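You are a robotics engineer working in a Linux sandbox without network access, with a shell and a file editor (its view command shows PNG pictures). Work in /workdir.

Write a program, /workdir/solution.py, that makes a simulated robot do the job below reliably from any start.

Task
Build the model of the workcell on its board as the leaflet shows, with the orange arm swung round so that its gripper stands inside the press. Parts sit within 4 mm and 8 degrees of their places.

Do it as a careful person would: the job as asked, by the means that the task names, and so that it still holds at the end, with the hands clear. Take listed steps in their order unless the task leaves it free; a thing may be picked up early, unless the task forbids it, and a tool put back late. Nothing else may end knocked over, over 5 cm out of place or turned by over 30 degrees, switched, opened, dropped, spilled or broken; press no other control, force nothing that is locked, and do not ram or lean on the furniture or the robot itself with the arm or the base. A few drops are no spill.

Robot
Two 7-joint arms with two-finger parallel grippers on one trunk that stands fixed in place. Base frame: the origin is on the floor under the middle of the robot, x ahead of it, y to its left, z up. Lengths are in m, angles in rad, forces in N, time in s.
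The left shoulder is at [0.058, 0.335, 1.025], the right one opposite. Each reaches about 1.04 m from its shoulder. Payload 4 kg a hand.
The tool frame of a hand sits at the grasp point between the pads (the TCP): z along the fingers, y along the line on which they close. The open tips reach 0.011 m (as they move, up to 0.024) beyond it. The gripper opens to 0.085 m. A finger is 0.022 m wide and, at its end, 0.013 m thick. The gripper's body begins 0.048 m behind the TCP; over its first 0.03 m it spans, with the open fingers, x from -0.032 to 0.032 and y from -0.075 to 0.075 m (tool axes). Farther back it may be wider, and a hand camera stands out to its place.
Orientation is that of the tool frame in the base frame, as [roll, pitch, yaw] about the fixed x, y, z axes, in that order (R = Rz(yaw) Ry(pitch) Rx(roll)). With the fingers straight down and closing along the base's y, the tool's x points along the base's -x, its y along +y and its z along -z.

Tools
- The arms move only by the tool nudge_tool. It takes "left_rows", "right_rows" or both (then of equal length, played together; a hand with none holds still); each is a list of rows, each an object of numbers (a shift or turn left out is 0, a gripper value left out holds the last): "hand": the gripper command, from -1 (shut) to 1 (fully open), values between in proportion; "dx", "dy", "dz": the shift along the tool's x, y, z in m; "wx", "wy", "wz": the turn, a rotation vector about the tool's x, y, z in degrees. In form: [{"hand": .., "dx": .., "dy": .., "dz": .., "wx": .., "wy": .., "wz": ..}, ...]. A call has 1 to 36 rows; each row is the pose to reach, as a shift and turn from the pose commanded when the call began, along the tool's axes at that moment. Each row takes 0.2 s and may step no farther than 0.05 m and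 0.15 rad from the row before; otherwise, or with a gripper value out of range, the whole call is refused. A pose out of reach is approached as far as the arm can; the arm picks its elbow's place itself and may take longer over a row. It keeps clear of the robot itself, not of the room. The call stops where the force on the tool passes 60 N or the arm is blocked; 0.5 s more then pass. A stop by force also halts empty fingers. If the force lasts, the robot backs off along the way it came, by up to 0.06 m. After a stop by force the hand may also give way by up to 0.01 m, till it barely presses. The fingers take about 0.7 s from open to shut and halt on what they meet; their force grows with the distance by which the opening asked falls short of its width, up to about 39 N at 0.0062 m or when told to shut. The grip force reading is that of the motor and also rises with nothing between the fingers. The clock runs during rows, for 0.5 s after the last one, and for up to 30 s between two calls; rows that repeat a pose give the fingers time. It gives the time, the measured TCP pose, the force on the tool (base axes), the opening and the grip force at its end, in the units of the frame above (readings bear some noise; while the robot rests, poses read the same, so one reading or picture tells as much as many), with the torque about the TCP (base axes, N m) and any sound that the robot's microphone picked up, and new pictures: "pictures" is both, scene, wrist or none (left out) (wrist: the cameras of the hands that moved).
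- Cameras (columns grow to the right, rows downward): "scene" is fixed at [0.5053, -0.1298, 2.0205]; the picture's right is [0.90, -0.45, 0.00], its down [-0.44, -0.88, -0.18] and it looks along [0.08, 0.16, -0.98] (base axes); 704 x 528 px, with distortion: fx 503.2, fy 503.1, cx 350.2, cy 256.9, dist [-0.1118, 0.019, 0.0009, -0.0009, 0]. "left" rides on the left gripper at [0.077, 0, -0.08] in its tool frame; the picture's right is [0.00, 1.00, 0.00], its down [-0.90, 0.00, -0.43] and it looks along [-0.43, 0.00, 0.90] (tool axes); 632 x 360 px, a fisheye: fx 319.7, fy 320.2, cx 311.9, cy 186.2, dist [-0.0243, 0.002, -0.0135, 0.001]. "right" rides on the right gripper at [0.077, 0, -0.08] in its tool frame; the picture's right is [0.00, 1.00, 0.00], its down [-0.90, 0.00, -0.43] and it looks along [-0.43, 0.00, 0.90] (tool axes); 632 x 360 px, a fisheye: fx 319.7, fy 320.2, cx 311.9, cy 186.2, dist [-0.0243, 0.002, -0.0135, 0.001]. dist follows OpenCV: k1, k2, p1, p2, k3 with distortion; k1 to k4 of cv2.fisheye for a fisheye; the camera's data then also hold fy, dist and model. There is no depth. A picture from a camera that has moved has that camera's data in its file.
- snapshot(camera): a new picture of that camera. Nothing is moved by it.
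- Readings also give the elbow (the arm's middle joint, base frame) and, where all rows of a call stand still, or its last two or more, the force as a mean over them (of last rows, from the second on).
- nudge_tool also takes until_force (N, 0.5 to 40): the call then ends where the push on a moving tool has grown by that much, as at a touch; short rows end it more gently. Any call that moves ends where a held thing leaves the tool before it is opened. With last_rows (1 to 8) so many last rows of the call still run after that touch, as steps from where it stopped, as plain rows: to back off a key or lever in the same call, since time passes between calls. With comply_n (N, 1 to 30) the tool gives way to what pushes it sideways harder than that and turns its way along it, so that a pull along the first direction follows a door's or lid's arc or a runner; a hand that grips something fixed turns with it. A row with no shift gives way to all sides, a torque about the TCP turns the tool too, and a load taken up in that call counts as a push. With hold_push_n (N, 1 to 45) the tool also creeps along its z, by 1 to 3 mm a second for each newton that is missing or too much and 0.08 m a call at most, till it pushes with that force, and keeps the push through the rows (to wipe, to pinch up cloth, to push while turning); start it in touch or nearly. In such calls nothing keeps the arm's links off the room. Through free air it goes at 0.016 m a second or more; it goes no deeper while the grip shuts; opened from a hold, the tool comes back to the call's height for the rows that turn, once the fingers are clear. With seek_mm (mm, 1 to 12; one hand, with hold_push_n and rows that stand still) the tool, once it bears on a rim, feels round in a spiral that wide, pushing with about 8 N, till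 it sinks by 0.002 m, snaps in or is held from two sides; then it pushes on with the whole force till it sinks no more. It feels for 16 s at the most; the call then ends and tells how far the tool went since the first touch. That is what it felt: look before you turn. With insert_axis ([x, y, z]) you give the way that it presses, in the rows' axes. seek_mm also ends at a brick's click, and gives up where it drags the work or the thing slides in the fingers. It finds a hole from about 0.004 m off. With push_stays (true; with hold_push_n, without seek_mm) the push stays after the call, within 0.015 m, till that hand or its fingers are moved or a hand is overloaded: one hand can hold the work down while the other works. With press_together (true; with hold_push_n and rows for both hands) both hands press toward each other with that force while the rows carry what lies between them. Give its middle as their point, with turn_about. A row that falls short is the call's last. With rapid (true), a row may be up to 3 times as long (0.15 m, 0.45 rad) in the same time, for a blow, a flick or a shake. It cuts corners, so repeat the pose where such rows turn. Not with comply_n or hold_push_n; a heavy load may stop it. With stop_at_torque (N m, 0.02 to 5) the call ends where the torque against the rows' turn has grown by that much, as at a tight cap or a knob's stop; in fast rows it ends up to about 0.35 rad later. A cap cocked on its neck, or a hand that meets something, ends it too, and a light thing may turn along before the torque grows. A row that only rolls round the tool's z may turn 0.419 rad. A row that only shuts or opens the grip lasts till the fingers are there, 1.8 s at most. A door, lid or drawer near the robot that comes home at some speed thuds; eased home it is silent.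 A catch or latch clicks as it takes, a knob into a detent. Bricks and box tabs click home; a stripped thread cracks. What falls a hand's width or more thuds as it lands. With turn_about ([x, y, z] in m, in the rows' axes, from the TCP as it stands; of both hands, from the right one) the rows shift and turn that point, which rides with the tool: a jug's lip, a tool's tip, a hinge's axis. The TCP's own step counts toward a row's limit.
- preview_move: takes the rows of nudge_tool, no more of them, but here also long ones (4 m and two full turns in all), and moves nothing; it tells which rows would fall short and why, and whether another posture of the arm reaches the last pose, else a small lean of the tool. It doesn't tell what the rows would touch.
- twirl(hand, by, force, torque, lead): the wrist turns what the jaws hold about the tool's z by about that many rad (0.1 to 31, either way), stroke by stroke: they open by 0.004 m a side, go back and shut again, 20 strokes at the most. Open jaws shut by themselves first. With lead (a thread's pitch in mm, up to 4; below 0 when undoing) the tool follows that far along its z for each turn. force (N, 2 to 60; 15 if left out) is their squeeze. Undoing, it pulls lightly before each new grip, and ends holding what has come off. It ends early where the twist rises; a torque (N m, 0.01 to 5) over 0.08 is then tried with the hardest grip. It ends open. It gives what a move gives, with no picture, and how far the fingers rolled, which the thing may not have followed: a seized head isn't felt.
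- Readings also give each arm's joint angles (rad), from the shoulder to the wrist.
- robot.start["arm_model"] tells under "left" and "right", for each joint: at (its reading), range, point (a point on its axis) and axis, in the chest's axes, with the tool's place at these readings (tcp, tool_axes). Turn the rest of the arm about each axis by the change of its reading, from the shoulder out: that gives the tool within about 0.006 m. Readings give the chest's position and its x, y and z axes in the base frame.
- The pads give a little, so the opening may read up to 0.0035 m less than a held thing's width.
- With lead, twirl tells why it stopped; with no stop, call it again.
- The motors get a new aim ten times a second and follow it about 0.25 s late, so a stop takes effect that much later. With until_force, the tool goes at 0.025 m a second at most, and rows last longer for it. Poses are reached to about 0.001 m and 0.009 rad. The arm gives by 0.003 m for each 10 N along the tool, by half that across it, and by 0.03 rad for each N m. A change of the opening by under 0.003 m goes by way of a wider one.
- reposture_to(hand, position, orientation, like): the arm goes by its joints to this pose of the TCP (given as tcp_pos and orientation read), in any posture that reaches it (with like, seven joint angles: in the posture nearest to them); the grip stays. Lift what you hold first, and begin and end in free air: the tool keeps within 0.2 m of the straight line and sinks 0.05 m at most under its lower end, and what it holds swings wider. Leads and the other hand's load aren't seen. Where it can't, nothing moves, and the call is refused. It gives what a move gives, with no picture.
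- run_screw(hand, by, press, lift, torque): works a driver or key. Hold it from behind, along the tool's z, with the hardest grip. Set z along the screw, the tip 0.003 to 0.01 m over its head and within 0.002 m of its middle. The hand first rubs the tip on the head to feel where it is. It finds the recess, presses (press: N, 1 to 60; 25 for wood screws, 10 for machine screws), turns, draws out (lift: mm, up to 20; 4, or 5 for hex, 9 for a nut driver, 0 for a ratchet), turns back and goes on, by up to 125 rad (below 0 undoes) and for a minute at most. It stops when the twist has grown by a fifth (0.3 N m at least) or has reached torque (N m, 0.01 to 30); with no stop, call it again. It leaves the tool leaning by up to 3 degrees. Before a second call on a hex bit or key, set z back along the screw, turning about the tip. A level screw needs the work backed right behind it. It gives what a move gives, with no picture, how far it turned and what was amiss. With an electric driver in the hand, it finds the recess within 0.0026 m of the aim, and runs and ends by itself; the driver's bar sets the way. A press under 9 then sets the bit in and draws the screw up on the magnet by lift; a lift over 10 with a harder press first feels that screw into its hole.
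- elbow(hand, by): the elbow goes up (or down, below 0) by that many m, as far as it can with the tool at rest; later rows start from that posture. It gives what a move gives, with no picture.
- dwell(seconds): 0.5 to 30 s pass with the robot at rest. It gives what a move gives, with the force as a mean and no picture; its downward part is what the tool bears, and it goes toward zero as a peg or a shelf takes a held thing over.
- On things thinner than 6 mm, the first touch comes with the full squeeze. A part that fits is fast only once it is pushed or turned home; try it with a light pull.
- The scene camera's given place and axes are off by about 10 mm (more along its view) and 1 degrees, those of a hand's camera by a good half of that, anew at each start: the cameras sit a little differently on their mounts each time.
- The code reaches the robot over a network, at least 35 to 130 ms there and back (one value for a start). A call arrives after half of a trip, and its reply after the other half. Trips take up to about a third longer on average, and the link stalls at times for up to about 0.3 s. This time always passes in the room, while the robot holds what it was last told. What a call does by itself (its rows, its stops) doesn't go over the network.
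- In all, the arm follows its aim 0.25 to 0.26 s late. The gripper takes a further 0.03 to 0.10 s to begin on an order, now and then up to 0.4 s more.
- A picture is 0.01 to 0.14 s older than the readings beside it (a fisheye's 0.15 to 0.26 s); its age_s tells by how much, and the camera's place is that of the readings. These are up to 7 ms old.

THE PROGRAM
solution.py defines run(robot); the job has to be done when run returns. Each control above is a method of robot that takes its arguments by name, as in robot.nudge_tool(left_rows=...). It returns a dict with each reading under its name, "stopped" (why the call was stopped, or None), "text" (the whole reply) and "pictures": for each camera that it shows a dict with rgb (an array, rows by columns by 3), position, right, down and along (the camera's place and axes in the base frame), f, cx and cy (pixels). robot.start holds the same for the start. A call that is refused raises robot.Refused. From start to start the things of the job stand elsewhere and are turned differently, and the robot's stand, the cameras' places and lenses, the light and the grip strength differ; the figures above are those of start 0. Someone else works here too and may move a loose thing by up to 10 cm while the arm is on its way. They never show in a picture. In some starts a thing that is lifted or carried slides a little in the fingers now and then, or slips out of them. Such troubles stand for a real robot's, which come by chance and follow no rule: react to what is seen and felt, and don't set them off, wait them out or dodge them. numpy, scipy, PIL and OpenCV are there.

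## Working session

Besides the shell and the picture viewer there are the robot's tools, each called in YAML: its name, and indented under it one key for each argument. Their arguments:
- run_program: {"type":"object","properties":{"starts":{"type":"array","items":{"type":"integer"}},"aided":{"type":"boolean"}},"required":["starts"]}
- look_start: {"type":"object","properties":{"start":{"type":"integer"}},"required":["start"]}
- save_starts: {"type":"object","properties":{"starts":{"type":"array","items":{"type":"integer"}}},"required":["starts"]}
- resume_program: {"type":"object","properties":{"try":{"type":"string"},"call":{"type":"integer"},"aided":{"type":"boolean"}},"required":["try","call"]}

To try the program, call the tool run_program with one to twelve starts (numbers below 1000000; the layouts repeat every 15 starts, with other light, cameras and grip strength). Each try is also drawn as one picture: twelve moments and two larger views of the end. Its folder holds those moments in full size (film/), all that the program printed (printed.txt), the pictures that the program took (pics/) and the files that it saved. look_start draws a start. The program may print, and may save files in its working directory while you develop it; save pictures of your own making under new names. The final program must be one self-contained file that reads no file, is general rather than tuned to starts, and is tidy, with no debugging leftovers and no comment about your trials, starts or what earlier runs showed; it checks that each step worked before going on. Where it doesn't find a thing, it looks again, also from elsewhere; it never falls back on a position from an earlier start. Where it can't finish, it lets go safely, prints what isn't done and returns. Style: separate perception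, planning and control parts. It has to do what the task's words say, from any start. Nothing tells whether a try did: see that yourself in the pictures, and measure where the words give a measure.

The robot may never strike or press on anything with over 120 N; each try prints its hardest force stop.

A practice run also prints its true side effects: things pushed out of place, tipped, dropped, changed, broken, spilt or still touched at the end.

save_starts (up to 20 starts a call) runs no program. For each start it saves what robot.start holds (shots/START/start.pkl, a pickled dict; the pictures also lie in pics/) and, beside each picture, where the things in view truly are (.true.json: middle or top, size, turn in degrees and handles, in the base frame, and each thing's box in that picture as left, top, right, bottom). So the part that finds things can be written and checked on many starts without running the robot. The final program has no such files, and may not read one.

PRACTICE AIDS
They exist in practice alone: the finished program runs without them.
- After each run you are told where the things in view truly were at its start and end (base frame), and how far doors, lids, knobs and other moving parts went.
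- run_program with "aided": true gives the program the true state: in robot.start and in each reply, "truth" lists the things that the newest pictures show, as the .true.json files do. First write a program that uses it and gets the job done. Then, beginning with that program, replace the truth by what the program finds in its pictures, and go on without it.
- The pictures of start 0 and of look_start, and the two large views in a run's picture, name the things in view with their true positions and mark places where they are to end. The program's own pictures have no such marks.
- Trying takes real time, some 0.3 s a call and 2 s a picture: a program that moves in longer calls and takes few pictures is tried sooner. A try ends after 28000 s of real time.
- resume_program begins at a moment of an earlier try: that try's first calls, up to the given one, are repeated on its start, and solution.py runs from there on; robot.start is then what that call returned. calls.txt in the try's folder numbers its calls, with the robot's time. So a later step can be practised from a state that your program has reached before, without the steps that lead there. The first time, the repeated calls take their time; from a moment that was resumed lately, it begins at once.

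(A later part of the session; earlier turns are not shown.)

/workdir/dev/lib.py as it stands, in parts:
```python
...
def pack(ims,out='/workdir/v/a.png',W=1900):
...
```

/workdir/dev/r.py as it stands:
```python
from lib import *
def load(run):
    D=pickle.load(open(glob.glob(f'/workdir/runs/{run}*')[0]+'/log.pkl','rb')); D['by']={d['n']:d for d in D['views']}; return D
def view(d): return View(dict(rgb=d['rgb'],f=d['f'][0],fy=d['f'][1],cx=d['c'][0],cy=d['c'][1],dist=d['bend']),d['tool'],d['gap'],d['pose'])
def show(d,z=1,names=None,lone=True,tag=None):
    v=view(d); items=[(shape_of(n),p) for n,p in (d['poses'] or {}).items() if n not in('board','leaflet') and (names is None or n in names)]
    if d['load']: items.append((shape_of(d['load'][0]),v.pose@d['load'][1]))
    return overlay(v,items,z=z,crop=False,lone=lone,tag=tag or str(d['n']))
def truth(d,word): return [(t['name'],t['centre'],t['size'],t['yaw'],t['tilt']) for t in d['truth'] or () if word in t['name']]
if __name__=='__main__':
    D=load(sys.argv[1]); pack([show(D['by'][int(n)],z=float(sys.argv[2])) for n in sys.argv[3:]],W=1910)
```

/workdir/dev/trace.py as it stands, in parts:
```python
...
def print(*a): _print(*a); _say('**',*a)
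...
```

```bash
cd /workdir && grep -A12 "PLAN right fence" runs/013_start9/trace.txt | head -14 | cut -c1-200; cd dev; python - <<'E'
from r import *
D=load('013_start9'); last=None
for d in D['views']:
    t=[x for x in truth(d,'fence') if x[1][1]<0.1]
    if t and t!=last: print(d['n'],d['side'],d['tool'][:3,3],t); last=t
V=[d for d in D['views'] if d['n']>112]
pack([show(d,z=1) for d in V[:3]],W=1910)
E
grep -A60 "PLAN gripper" ../runs/013_start19/trace.txt | sed 's/stopped in row.*//' | grep -v "refit _measure" | cut -c1-180 | head -48
```

```text
[113 210.9] PLAN right fence right c4.5 w4 s[15.  0. 88.] tw-20 lean50 h40>90 r716>730 final True
[119 223.8] ** right fence: not where it was: right fence
[123 228.6]   fit steady _search board 0.69/117 [-2.45 -1.51  0.5   0.   -0.02 -0.11]
[127 232.6] find right fence True [ 845.99 -106.96  749.27] [ 1.    0.02 -0.07] -89.62129324398853 ERR [5.64 2.04 0.65] tilt 94.2/93
[127 232.6] plan none
[127 232.6] ** right fence: no way to grip it was found
[133 246.4] find right fence True [ 845.95 -102.65  749.65] [ 1.    0.02 -0.08] -87.70441988162648 ERR [5.58 6.42 0.75] tilt 94.5/93
[133 246.4] plan none
[133 246.4] ** right fence: no way to grip it was found
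[139 262.3] find right fence True [ 845.67 -102.45  749.81] [ 1.    0.02 -0.07] -88.3858719755909 ERR [5.33 6.56 1.16] tilt 94.2/93
[139 262.3] plan none
[139 262.3] ** right fence: no way to grip it was found
[146 276.8] find right fence True [ 845.63 -102.48  749.09] [ 1.    0.02 -0.07] -88.03815162805435 ERR [5.29 6.5  0.5 ] tilt 94.1/93
6 left [0.65 0.18 1.  ] [('model fence', [0.969, -0.145, 0.79], [0.09, 0.014, 0.1], -117.0, 0)]
119 right [ 0.93 -0.19  0.88] [('model fence', [0.89, -0.108, 0.745], [0.09, 0.014, 0.1], -89.0, 93)]
[244 387.3] PLAN gripper right c1.7 w18 s[0. 0. 8.] tw0 lean25 h86>90 r683>712 final True
[248 394.6]   fit refit _take gripper 0.91/329 [-0.59  0.36 -0.09  0.01  0.    0.41]
[249 397.2]   call {'until_force': 7} [ 747.6 -248.5  769.7] F [-0.3, -0.4, -0.1] M [0.0, 0.02, 0.01] gap 0.0398 
[252 399.4] load gripper 0.76 gap 17.9 [-0.94  0.49  0.45  0.06 -0.02 -0.42] in tool [-4.57 -0.15 29.8 ]
[257 407.9]  measure [ 2.22  1.81 27.14  0.09  0.18 -0.13] ERR [ 0.12 -0.95 -1.31] tilt 2.6/3
[260 410.7]  measure [-1.31 -0.7  15.62  0.1   0.21 -0.11] ERR [ 0.08 -0.43 -0.82] tilt 2.6/3
[263 413.0]  measure [-0.71  0.24 16.21  0.02  0.2  -0.12] ERR [ 0.76 -0.45 -1.28] tilt 2.7/3
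[263 413.0]  seated tool [639.82 178.36 857.19]
[264 415.7]   call {'until_force': 3} [641.3 177.2 860.5] F [1.5, 1.2, 1.0] M [0.07, 0.01, -0.02] gap 0.0179 
[267 418.2]  measure [-0.6  -0.8  19.73  0.03  0.13  0.34] ERR [ 0.79 -0.76 -0.72] tilt 2.7/3
[270 420.6]  measure [ 0.45  0.83 16.34  0.    0.11  0.8 ] ERR [ 0.61 -1.06 -1.13] tilt 2.7/3
[270 420.6]  seated tool [641.95 176.68 857.36]
[271 423.2]   call {'until_force': 3} [640.5 178.6 861.3] F [-0.4, 0.3, 2.1] M [0.05, 0.0, 0.01] gap 0.0179 
[274 425.6]  measure [ 0.43 -0.43 18.52 -0.02  0.07  0.77] ERR [ 0.19 -0.23 -0.98] tilt 2.7/3
[274 425.6]  seated tool [640.   177.93 858.18]
[275 429.4]   call {'until_force': 3} [640.7 177.7 861.5] F [0.4, 0.7, 1.9] M [0.04, -0.03, 0.0] gap 0.0179 
[278 431.8]  measure [ 1.18 -0.24 20.26  0.2   0.07 -0.87] ERR [ 0.45 -0.27 -1.05] tilt 2.5/3
[281 434.9]  measure [-1.87  0.84 15.27  0.18  0.05  1.85] ERR [ 0.15 -0.1  -1.08] tilt 2.5/3
[284 437.3]  measure [-1.13 -0.63 15.54  0.2   0.05  1.85] ERR [ 0.17 -0.64 -0.79] tilt 2.5/3
[287 439.6]  measure [ 0.09  0.74 15.62  0.07 -0.01  1.33] ERR [-0.12 -0.17 -0.81] tilt 2.6/3
[287 439.6]  seated tool [641.65 177.66 857.18]
[288 442.0]   call {'until_force': 3} [642.6 176.7 863.1] F [-1.0, 2.6, 2.5] M [0.04, 0.04, 0.0] gap 0.0179 
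[291 444.2]  measure [ 1.06 -0.72 19.53  0.19  0.04  1.84] ERR [ 0.36 -0.74 -0.8 ] tilt 2.5/3
[294 447.6]  measure [-0.79  0.77 14.97  0.04  0.17 -1.46] ERR [ 0.35 -0.25 -0.46] tilt 2.7/3
[294 447.6]  seated tool [640.87 176.93 857.23]
[295 450.2]   call {'until_force': 3} [641.  177.8 861.2] F [-0.7, 0.7, 1.5] M [0.08, 0.0, 0.0] gap 0.0179 
[300 460.8]   call {'until_force': 3} [ 749.3 -251.2  768.8] F [-0.1, 0.1, 1.1] M [0.0, 0.01, -0.02] gap 0.0179 
[302 463.1] ** gripper: it does not go in
[302 463.1] PLAN gripper right c2.7 w18 s[0. 0. 8.] tw0 lean-20 h-93>-90 r684>730 final True
[306 470.6]   fit refit _take gripper 0.84/393 [ 0.5   0.49 -0.54 -0.18  0.02  0.13]
[307 473.1]   call {'until_force': 7} [ 750.2 -251.5  769.4] F [-1.2, 1.1, 0.2] M [0.04, 0.0, 0.0] gap 0.0399 
[310 475.2] load gripper 0.55 gap 18.0 [-1.08 -0.95  0.01  0.02 -0.01 -0.94] in tool [ 2.43  1.7  31.36]
[315 483.9]  measure [-6.1  -3.14 27.8   0.18  0.15  0.15] ERR [-0.28  0.61 -0.47] tilt 2.5/2
[318 487.0]  measure [-2.1  -0.04 15.28  0.26  0.01  0.15] ERR [-0.68  0.36 -0.92] tilt 2.4/2
[321 489.4]  measure [-0.62  0.59 14.3   0.19  0.07  0.16] ERR [-0.16  0.7  -0.8 ] tilt 2.5/2
[321 489.4]  seated tool [643.8  175.61 857.8 ]
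[322 491.5]   call {'until_force': 3} [641.7 175.6 860.4] F [0.3, 1.0, 1.1] M [0.06, 0.01, 0.0] gap 0.018 
[323 492.2]   call {'until_force': 5} [641.6 175.2 862.1] F [0.6, 0.1, -0.1] M [0.04, -0.01, 0.0] gap 0.018 
[327 495.6] check gripper False 1
[327 495.6] ** gripper: it does not show in its place
[334 508.4] check gripper True 2 [ 0.9  -1.6  -1.02 -3.22 -0.01 -0.18] ERR [-0.45  7.74 -9.18] tilt 5.9/18
[334 508.4] PLAN crown left c0.1 w54 s[ 0.  0. 11.] tw0 lean0 h-9>0 r657>610 final True
[338 515.7]   fit refit _take crown 0.94/260 [-0.73 -0.48 -0.68  0.   -0.06  0.22]
[339 518.4]   call {'until_force': 7} [703.2 451.9 762.2] F [0.3, -0.3, 0.0] M [0.02, -0.02, 0.05] gap 0.0765 
[342 521.1] load crown 0.84 gap 54.0 [ 0.38 -0.76  0.51 -0.02  0.02 -0.11] in tool [ 0.53  0.44 22.48]
[347 527.3]  measure [ 1.24  0.81 23.73 -0.42  0.08 -0.06] ERR [-0.62 -0.35 -0.27] tilt 0.4/0
[350 530.4]  measure [ 0.7  -0.13 13.63 -0.43  0.1   0.08] ERR [-0.03 -0.27 -0.4 ] tilt 0.4/0
[350 530.4]  seated tool [638.1  237.63 880.87]
```

```bash
cd /workdir && ls && wc -l src/*
```

```text
dev
old
pics
runs
shots
solution.py
src
src_bak011
start0
v
  105 src/00_head.py
  260 src/10_shapes.py
  202 src/20_see.py
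  137 src/25_search.py
  220 src/28_scene.py
  332 src/30_plan.py
  424 src/40_control.py
 1680 total
```

```bash
cd /workdir && cat src/40_control.py
```

```text
# ======================================================================================
# Control
# ======================================================================================

class Trouble(Exception):
    """A step did not work out."""


class Arm:
    """One arm with its hand and camera."""

    def __init__(self, robot, side):
        self.robot, self.side, self.sign = robot, side, 1 if side == "left" else -1
        self._read(robot.start)
        picture = robot.start["pictures"][side]
        axes = Rotation.from_matrix(np.transpose([picture["right"], picture["down"], picture["along"]]))
        self.mount = inverse(self.tool) @ frame(picture["position"], rotation=axes.as_matrix())
        self.rest, self.parked = frame((0.42, self.sign * 0.45, 1.1), rotation=attitude(0)), False

    def _read(self, reply):
        rotation = Rotation.from_euler("xyz", reply[f"{self.side}_orientation"]).as_matrix()
        self.tool = frame(reply[f"{self.side}_tcp_pos"], rotation=rotation)
        self.gap, self.stopped = reply[f"{self.side}_finger_gap"], reply["stopped"]
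        self.joints = reply[f"{self.side}_joint angles"]
        roll = -self.sign * np.degrees(self.joints[6])
        self.heading = roll + wrap(heading_and_swing(self.tool)[0] - roll)

    def _play(self, start, poses, gap=None, **options):
        rows = []
        for pose in poses:
            local = inverse(start) @ pose
            values = np.r_[local[:3, 3], np.degrees(turn_of(local))].tolist()
            rows.append(dict(zip(("dx", "dy", "dz", "wx", "wy", "wz"), values)))
            if gap is not None:
                rows[-1]["hand"] = float(np.clip(2 * gap / WIDEST - 1, -1, 1))
        self.parked = False
        try:
            self._read(self.robot.nudge_tool(**{f"{self.side}_rows": rows}, **options))
        except self.robot.Refused as refusal:
            raise Trouble(str(refusal)) from refusal

    def move(self, path, pace=0.04, gap=None, **options):
        """Goes through some tool poses at a pace in metres a row. False if the robot stopped on the way."""
        path = [self.tool, *path]
        steps = [step_between(a, b) for a, b in zip(path, path[1:])]
        effort = np.cumsum([0] + [max(np.linalg.norm(step[:3]), np.linalg.norm(step[3:]) / 3.3, 1e-9) for step in steps])
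        poses = []
        for mark in np.interp(np.linspace(0, effort[-1], int(effort[-1] / pace) + 2), effort, np.arange(len(path))):
            index = min(int(mark), len(steps) - 1)
            poses.append(moved(path[index], steps[index] * (mark - index), path[index][:3, 3]))
        for first in range(0, len(poses) - 1, 22):
            self._play(poses[first], poses[first + 1:first + 23], gap, **options)
            if self.stopped:
                return False
        return True

    def _untwist(self):
        """If the wrist has flipped over, rises into free air and takes up the usual posture again."""
        if abs(self.joints[4]) < 2.3 and self.joints[5] > 0:
            return
        self.move([within_reach(self.side, shifted(self.tool, UP * max(1.03 - self.tool[2, 3], 0)))], 0.025)
        usual = [*self.robot.start[f"{self.side}_joint angles"][:6], 0.0]
        angles = Rotation.from_matrix(self.rest[:3, :3]).as_euler("xyz").tolist()
        with contextlib.suppress(self.robot.Refused):
            self._read(self.robot.reposture_to(
                hand=self.side, position=self.rest[:3, 3].tolist(), orientation=angles, like=usual))

    def travel(self, scene, end, points, pace=0.04, gap=None):
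        """Goes to a tool pose over the things on the bench."""
        for _ in range(2):
            self._untwist()
            for leg in route(scene, self.side, self.tool, self.heading, end, points):
                if not self.move(leg[1:], pace, gap):
                    raise Trouble(self.stopped)
            miss = step_between(self.tool, end)
            if np.linalg.norm(miss[:3]) < 8 * MM and np.linalg.norm(miss[3:]) < 0.045:
                return
        raise Trouble("the arm fell short")

    def set_gap(self, gap):
        self._play(self.tool, [self.tool], gap)

    def press(self, force, **options):
        """Pushes straight down while the tool stands still."""
        self._play(self.tool, [self.tool] * 6, hold_push_n=force, insert_axis=(-self.tool[2, :3]).tolist(), **options)

    def look(self):
        self._read(self.robot.dwell(seconds=0.5))
        picture = self.robot.snapshot(camera=self.side)["pictures"][self.side]
        return View(picture, self.tool, self.gap, self.tool @ self.mount)

    def park(self, scene):
        if not self.parked:
            self.travel(scene, self.rest, hand_points(WIDEST))
            self.parked = True


class Builder:
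    """Surveys the bench, then fits the parts one after the other and checks each."""

    ATTEMPTS = 12

    def __init__(self, robot):
        self.arms = {side: Arm(robot, side) for side in SIDES}
        self.scene, self.load, self.last_seen, self.stands, self.dropped = None, None, {}, {}, False

    def _other(self, side):
        return self.arms[SIDES[1 - SIDES.index(side)]]

    def _use(self, side):
        """One arm works at a time; the other waits aside."""
        self._other(side).park(self.scene)
        return self.arms[side]

    def _view(self, side, target, distance, heading=0, lean=25):
        arm = self._use(side)
        pose = lookout(self.scene, side, arm.mount, np.asarray(target), distance, heading, lean)
        arm.travel(self.scene, pose, hand_points(WIDEST), gap=WIDEST)
        return arm.look()

    # ---- finding things

    def _first_sight(self):
        """Looks along the bench till the board shows."""
        middle = BENCH.mean(0)
        for side, x, y in (("left", -0.08, 0.1), ("left", 0, 0.35), ("right", -0.08, -0.1), ("right", 0, -0.35)):
            view = self._view(side, middle + [x, y, 0], 0.35)
            fit = find_board(view)
            if fit:
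                return side, view, fit
        raise Trouble("the board was not found")

    def _sweep(self, side, centre):
        """Views of one arm's half of the bench, from above."""
        sign = self.arms[side].sign
        return [self._view(side, centre + [x, sign * y, 0], 0.32) for x, y in ((-0.1, 0.29), (0.02, 0.42), (0.18, 0.3))]

    def survey(self):
        """Finds the board, calibrates both cameras on it and finds the parts."""
        side, view, first = self._first_sight()
        centre, taken = first.pose[:3, 3], [(side, view)]
        for side in sorted(SIDES, key=lambda other: other != side):
            sign = self.arms[side].sign
            views = [self._view(side, centre + [0, sign * 0.08, 0], 0.35)] if side != taken[0][0] else []
            views += self._sweep(side, centre)
            views.append(self._view(side, centre + [0, sign * 0.05, 0], 0.3, -sign * 80, 55))
            views.append(self._view(side, centre + [0, sign * 0.07, 0], 0.26, sign * 80, -10))
            taken += [(side, view) for view in views]
        sightings = [(side, view, fit) for side, view in taken if (fit := find_board(view, first.pose))]
        board, mounts = calibrate(sightings, {side: arm.mount for side, arm in self.arms.items()})
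        for side, view in taken:
            self.arms[side].mount, view.pose = mounts[side], view.tool @ mounts[side]
        self.scene = Scene(board)
        self.scene.find_all([view for _, view in taken])

    def _lose(self, name, place=None):
        pose = self.scene.poses.pop(name, None)
        self.scene.fitted.discard(name)
        self.last_seen[name] = apply(pose, shape_of(name).middle) if place is None else place

    def _search(self, name):
        """Looks for a part around where it was last seen, then all over the bench."""
        scene, centre, views = self.scene, self.scene.poses["board"][:3, 3], []
        if name in self.last_seen:
            near = np.r_[self.last_seen[name][:2], scene.table]
            side = "left" if near[1] > 0 else "right"
            for x, y in ((-0.06, -0.05), (0.05, 0.05), (0.08, -0.08), (-0.08, 0.08)):
                views.append(self._view(side, near + [x, y, 0], 0.32))
                scene.steady(views[-1])
                if len(views) % 2 == 0 and scene.find_near(name, views, near):
                    return
        for side in SIDES:
            views += self._sweep(side, centre)
            views += [self._view(side, centre + [x, self.arms[side].sign * 0.08, 0], 0.32) for x in (-0.07, 0.12)]
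        if not scene.find(name, Relief(views, *BENCH[:, :2], 0.12, 3 * MM), True):
            raise Trouble(f"the {name} was not found")

    def _watch(self, view, load=()):
        """Takes note of loose parts that are no longer where they were."""
        gone = self.scene.gone(view, load)
        for name in gone:
            self._lose(name)
        return gone

    def inspect(self):
        """Looks at the model from all sides. Parts that are out of place count as loose again."""
        scene, views, self.dropped = self.scene, [], False
        centre = scene.poses["board"][:3, 3] + 0.05 * UP
        for side in sorted(SIDES, key=lambda side: self.arms[side].parked):
            sign = self.arms[side].sign
            views += [self._view(side, centre + [0, sign * 0.06, 0], 0.3, -sign * heading, lean)
                      for heading, lean in ((80, 55), (0, 25))]
        for view in views:
            scene.steady(view)
        for name in scene.unsettled(views):
            if not (scene.at_goal(name, scene.poses[name][:3, 3]) and scene.check(name, views)):
                print(f"{name}: it is out of place")
                scene.fitted.discard(name)

    # ---- one carry

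    def _take(self, arm, transfer):
        scene, name, grip, shape = self.scene, transfer.name, transfer.grip, shape_of(transfer.name)
        for _ in range(3):
            pose = scene.poses[name]
            back = backed_off(transfer.aligned(pose) @ grip.pose, shape, pose)
            arm.travel(scene, within_reach(arm.side, back), hand_points(round(transfer.opening, 3)), gap=transfer.opening)
            view = arm.look()
            if gone := self._watch(view):
                raise Trouble(f"not where it was: {', '.join(gone)}")
            fit = scene.refit(name, view, slack([3, 3, 0.5], [0.2, 0.2, 3]), (10, 6, 4, 2, 2))
            if fit.support < 0.45:
                self._lose(name)
                raise Trouble("it does not show where it was")
            scene.poses[name] = fit.pose
            if np.linalg.norm(apply(fit.pose, grip.spot) - apply(pose, grip.spot)) < 5 * MM:
                break
        pose = transfer.aligned(scene.poses[name])
        tool = pose @ grip.pose
        back = shifted(tool, way_back(tool) * (arm.tool - tool)[2, 3] / way_back(tool)[2])
        if not arm.move([within_reach(arm.side, back), tool], 0.02, until_force=7):
            arm.move([back], 0.02)
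            self._lose(name)
            raise Trouble("the fingers met something")
        arm.set_gap(0)
        load = Load(name, arm.look(), pose, scene.things(name))
        if abs(arm.gap - grip.width) > min(5 * MM, 0.6 * grip.width) or load.support < 0.4:
            arm.set_gap(transfer.opening)
            arm.move([back], 0.02)
            self._lose(name)
            raise Trouble("the grip missed")
        self.load, scene.held = load, name
        if name not in self.stands or not scene.at_goal(name, pose[:3, 3]):
            self.stands[name] = pose
        del scene.poses[name]

    def _held(self, arm):
        """The load's pose in the tool frame."""
        return self.load.seen_from(arm.mount)

    def _carry(self, arm, pose):
        held = self._held(arm)
        points = np.vstack([hand_points(round(arm.gap, 3)), apply(held, self.load.shape.face_points)])
        self._use(arm.side).travel(self.scene, within_reach(arm.side, pose @ inverse(held)), points, 0.025)

    def _witness(self, arm, transfer):
        """For a fence, brings the other hand to where its camera sees the fence's face, and gives that arm."""
        if kind_of(transfer.name) != "fence" or not transfer.final:
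            return None
        other = self._other(arm.side)
        target = transfer.goal[:3, 3] + [-0.2, other.sign * 0.02, 0.03]
        pose = lookout(self.scene, other.side, other.mount, target, 0.28, -other.sign * 75, 35)
        other.travel(self.scene, pose, hand_points(WIDEST), gap=WIDEST)
        return other

    def _measure(self, arm, transfer, witness):
        """The load's pose and its goal, as the newest pictures show them."""
        scene, name, load, view = self.scene, transfer.name, self.load, arm.look()
        if arm.gap < transfer.grip.width / 2 or (kind_of(name) != "fence" and not load.follow(view)):
            raise Trouble("it is not in the hand as it was")
        scene.steady(view, [(load.shape, load.seen_from(view.pose))])
        if witness:
            aside = witness.look()
            scene.steady(aside, [(load.shape, load.seen_from(view.pose))])
            if not load.follow_from_aside(view, aside, scene.things()):
                raise Trouble("it is not in the hand as it was")
        pose = load.seen_from(view.pose)
        if not transfer.final:
            return pose, transfer.goal
        base = JOINTS[name].base
        if base != "board":
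            fit = scene.refit(base, view, slack([0.5, 0.5, 0.3], [0.1, 0.1, 1]), (4, 3, 2, 2), [(load.shape, pose)])
            if fit.support > 0.5:
                scene.poses[base] = fit.pose
        return pose, scene.nearest_goal(name, pose)

    def _line_up(self, arm, transfer, witness, height, turn=0.0, tolerance=1.3 * MM):
        """Brings the load to a height above its goal. Gives the tool pose that would seat it."""
        for look in range(5):
            pose, goal = self._measure(arm, transfer, witness)
            step = step_between(pose, turned(goal, turn, goal[:3, 3]))
            if np.linalg.norm(step[3:5]) < np.radians(0.6):
                step[3:5] = 0
            seated = moved(arm.tool, step, pose[:3, 3])
            errors = np.linalg.norm(step[:2]) + self.load.shape.radius * np.linalg.norm(step[3:]) / 2
            if look == 4 or (errors < tolerance and abs(step[2] + height) < 3 * MM):
                break
            above = shifted(seated, UP * max(-step[2], height + 3 * MM))
            if not arm.move([above, shifted(seated, UP * height)], 0.003):
                raise Trouble(arm.stopped)
        return seated

    def _insert(self, arm, transfer, witness):
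        """Lowers the load into its place; where it catches, feels for the way in or lines it up anew."""
        name, depth = transfer.name, JOINTS[transfer.name].depth * MM
        for turn in np.degrees(np.array([0, 1, -1, 2, -2]) * 0.7 * MM / self.load.shape.radius):
            seated = self._line_up(arm, transfer, witness, depth + 3 * MM, turn)
            start = shifted(seated, UP * (arm.tool[2, 3] - seated[2, 3] - 1.5 * MM))
            if name == "gripper":  # the forearm would not bear a push
                arm.move([start, shifted(seated, MM * UP)], 0.002, until_force=3)
            else:
                arm.move([start, shifted(seated, -3 * MM * UP)], 0.002, until_force=5)
                if arm.tool[2, 3] - seated[2, 3] > 1.5 * MM and arm.gap > transfer.grip.width / 2:
                    arm.press(8, seek_mm=4)
            if arm.gap < transfer.grip.width / 2:
                raise Trouble("it has left the hand")
            if arm.tool[2, 3] - seated[2, 3] < 3 * MM:
                return
            if not arm.move([shifted(arm.tool, UP * (seated[2, 3] + depth + 8 * MM - arm.tool[2, 3]))], 0.005):
                raise Trouble(arm.stopped)
        raise Trouble("it does not go in")

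    def _swing(self, arm):
        """With the gripper on its peg and still in hand, swings the orange arm to the middle of the press."""
        aside = np.cross(UP, self.scene.outward())
        miss = (self.scene.poses["press"] - self.scene.goal("gripper"))[:3, 3] @ aside
        if abs(miss) > MM:
            arm.move([shifted(arm.tool, aside * miss)], 0.002, until_force=5)

    def _release(self, arm, grip, pose):
        arm.set_gap(release_gap(grip))
        name, self.load, self.scene.held = self.load.name, None, None
        self.scene.poses[name] = pose
        arm.move([within_reach(arm.side, backed_off(arm.tool, shape_of(name), pose))], 0.015)

    def _set_down(self, arm, grip, floor):
        """Lowers the load till it touches something or its underside is just below a height, and lets go."""
        lowest = apply(arm.tool @ self._held(arm), self.load.shape.corners)[:, 2].min()
        arm.move([shifted(arm.tool, UP * (floor - 4 * MM - lowest))], 0.004, until_force=3)
        self._release(arm, grip, arm.tool @ self._held(arm))

    def _put(self, arm, transfer):
        scene, name = self.scene, transfer.name
        self._carry(arm, shifted(transfer.goal, UP * (14 + JOINTS[name].depth * transfer.final) * MM))
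        witness = self._witness(arm, transfer)
        if not transfer.final:
            self._line_up(arm, transfer, witness, 12 * MM, tolerance=5 * MM)
            self._set_down(arm, transfer.grip, apply(transfer.goal, self.load.shape.corners)[:, 2].min())
            return
        self._insert(arm, transfer, witness)
        if name == "gripper":
            self._swing(arm)
        self._release(arm, transfer.grip, scene.nearest_goal(name, transfer.goal))
        view = (witness or arm).look()
        scene.steady(view)
        if not scene.check(name, [view]):
            self._lose(name, transfer.goal[:3, 3])
            raise Trouble("it does not show in its place")

    def _recover(self, arm, transfer):
        """After a trouble: a part that is still held goes back to where it stood, one that has slipped is missing."""
        name = transfer.name
        if arm.gap > 1.5 * MM:
            try:
                self._carry(arm, shifted(self.stands[name], 25 * MM * UP))
            except Trouble as trouble:
                print(f"{name}: {trouble}")
        if arm.gap > 1.5 * MM:
            self._set_down(arm, transfer.grip, self.scene.table)
        else:
            self.load = self.scene.held = None
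            self._lose(name, arm.tool[:3, 3])
            self.dropped = True
            arm.move([within_reach(arm.side, shifted(arm.tool, way_back(arm.tool) * 0.04))], 0.015)

    def _step(self, name, barred):
        """Finds what is missing, or else carries a part once."""
        scene = self.scene
        if missing := [other for other in JOINTS if other not in scene.poses]:
            return self._search(missing[0])
        if self.dropped and scene.fitted:
            return self.inspect()
        transfer = Planner(scene, name, barred).transfer()
        if transfer is None:
            self._lose(name)
            raise Trouble("no way to grip it was found")
        arm = self._use(transfer.side)
        try:
            self._take(arm, transfer)
            self._put(arm, transfer)
        except Trouble:
            barred.append(transfer)
            if self.load:
                self._recover(arm, transfer)
            raise

    def build(self):
        """Works through the leaflet's steps till a last look finds all parts in place, or one part fails for good."""
        self.survey()
        tries, barred = collections.Counter(), collections.defaultdict(list)
        while True:
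            if not self.undone():
                self.inspect()
            if not self.undone():
                return
            name = self.undone()[0]
            tries[name] += 1
            if tries[name] > self.ATTEMPTS:
                raise Trouble(f"the {name} could not be fitted")
            try:
                self._step(name, barred[name])
            except Trouble as trouble:
                print(f"{name}: {trouble}")

    def undone(self):
        return [name for name in JOINTS if not self.scene or name not in self.scene.fitted]

    def finish(self):
        """Takes both hands out of the way."""
        for arm in self.arms.values():
            with contextlib.suppress(Trouble):
                arm.park(self.scene)


def run(robot):
    builder = Builder(robot)
    try:
        builder.build()
    except Trouble as trouble:
        print(f"Stopped: {trouble}")
    builder.finish()
    print(f"Not fitted: {', '.join(builder.undone())}" if builder.undone() else "The model is built.")
```

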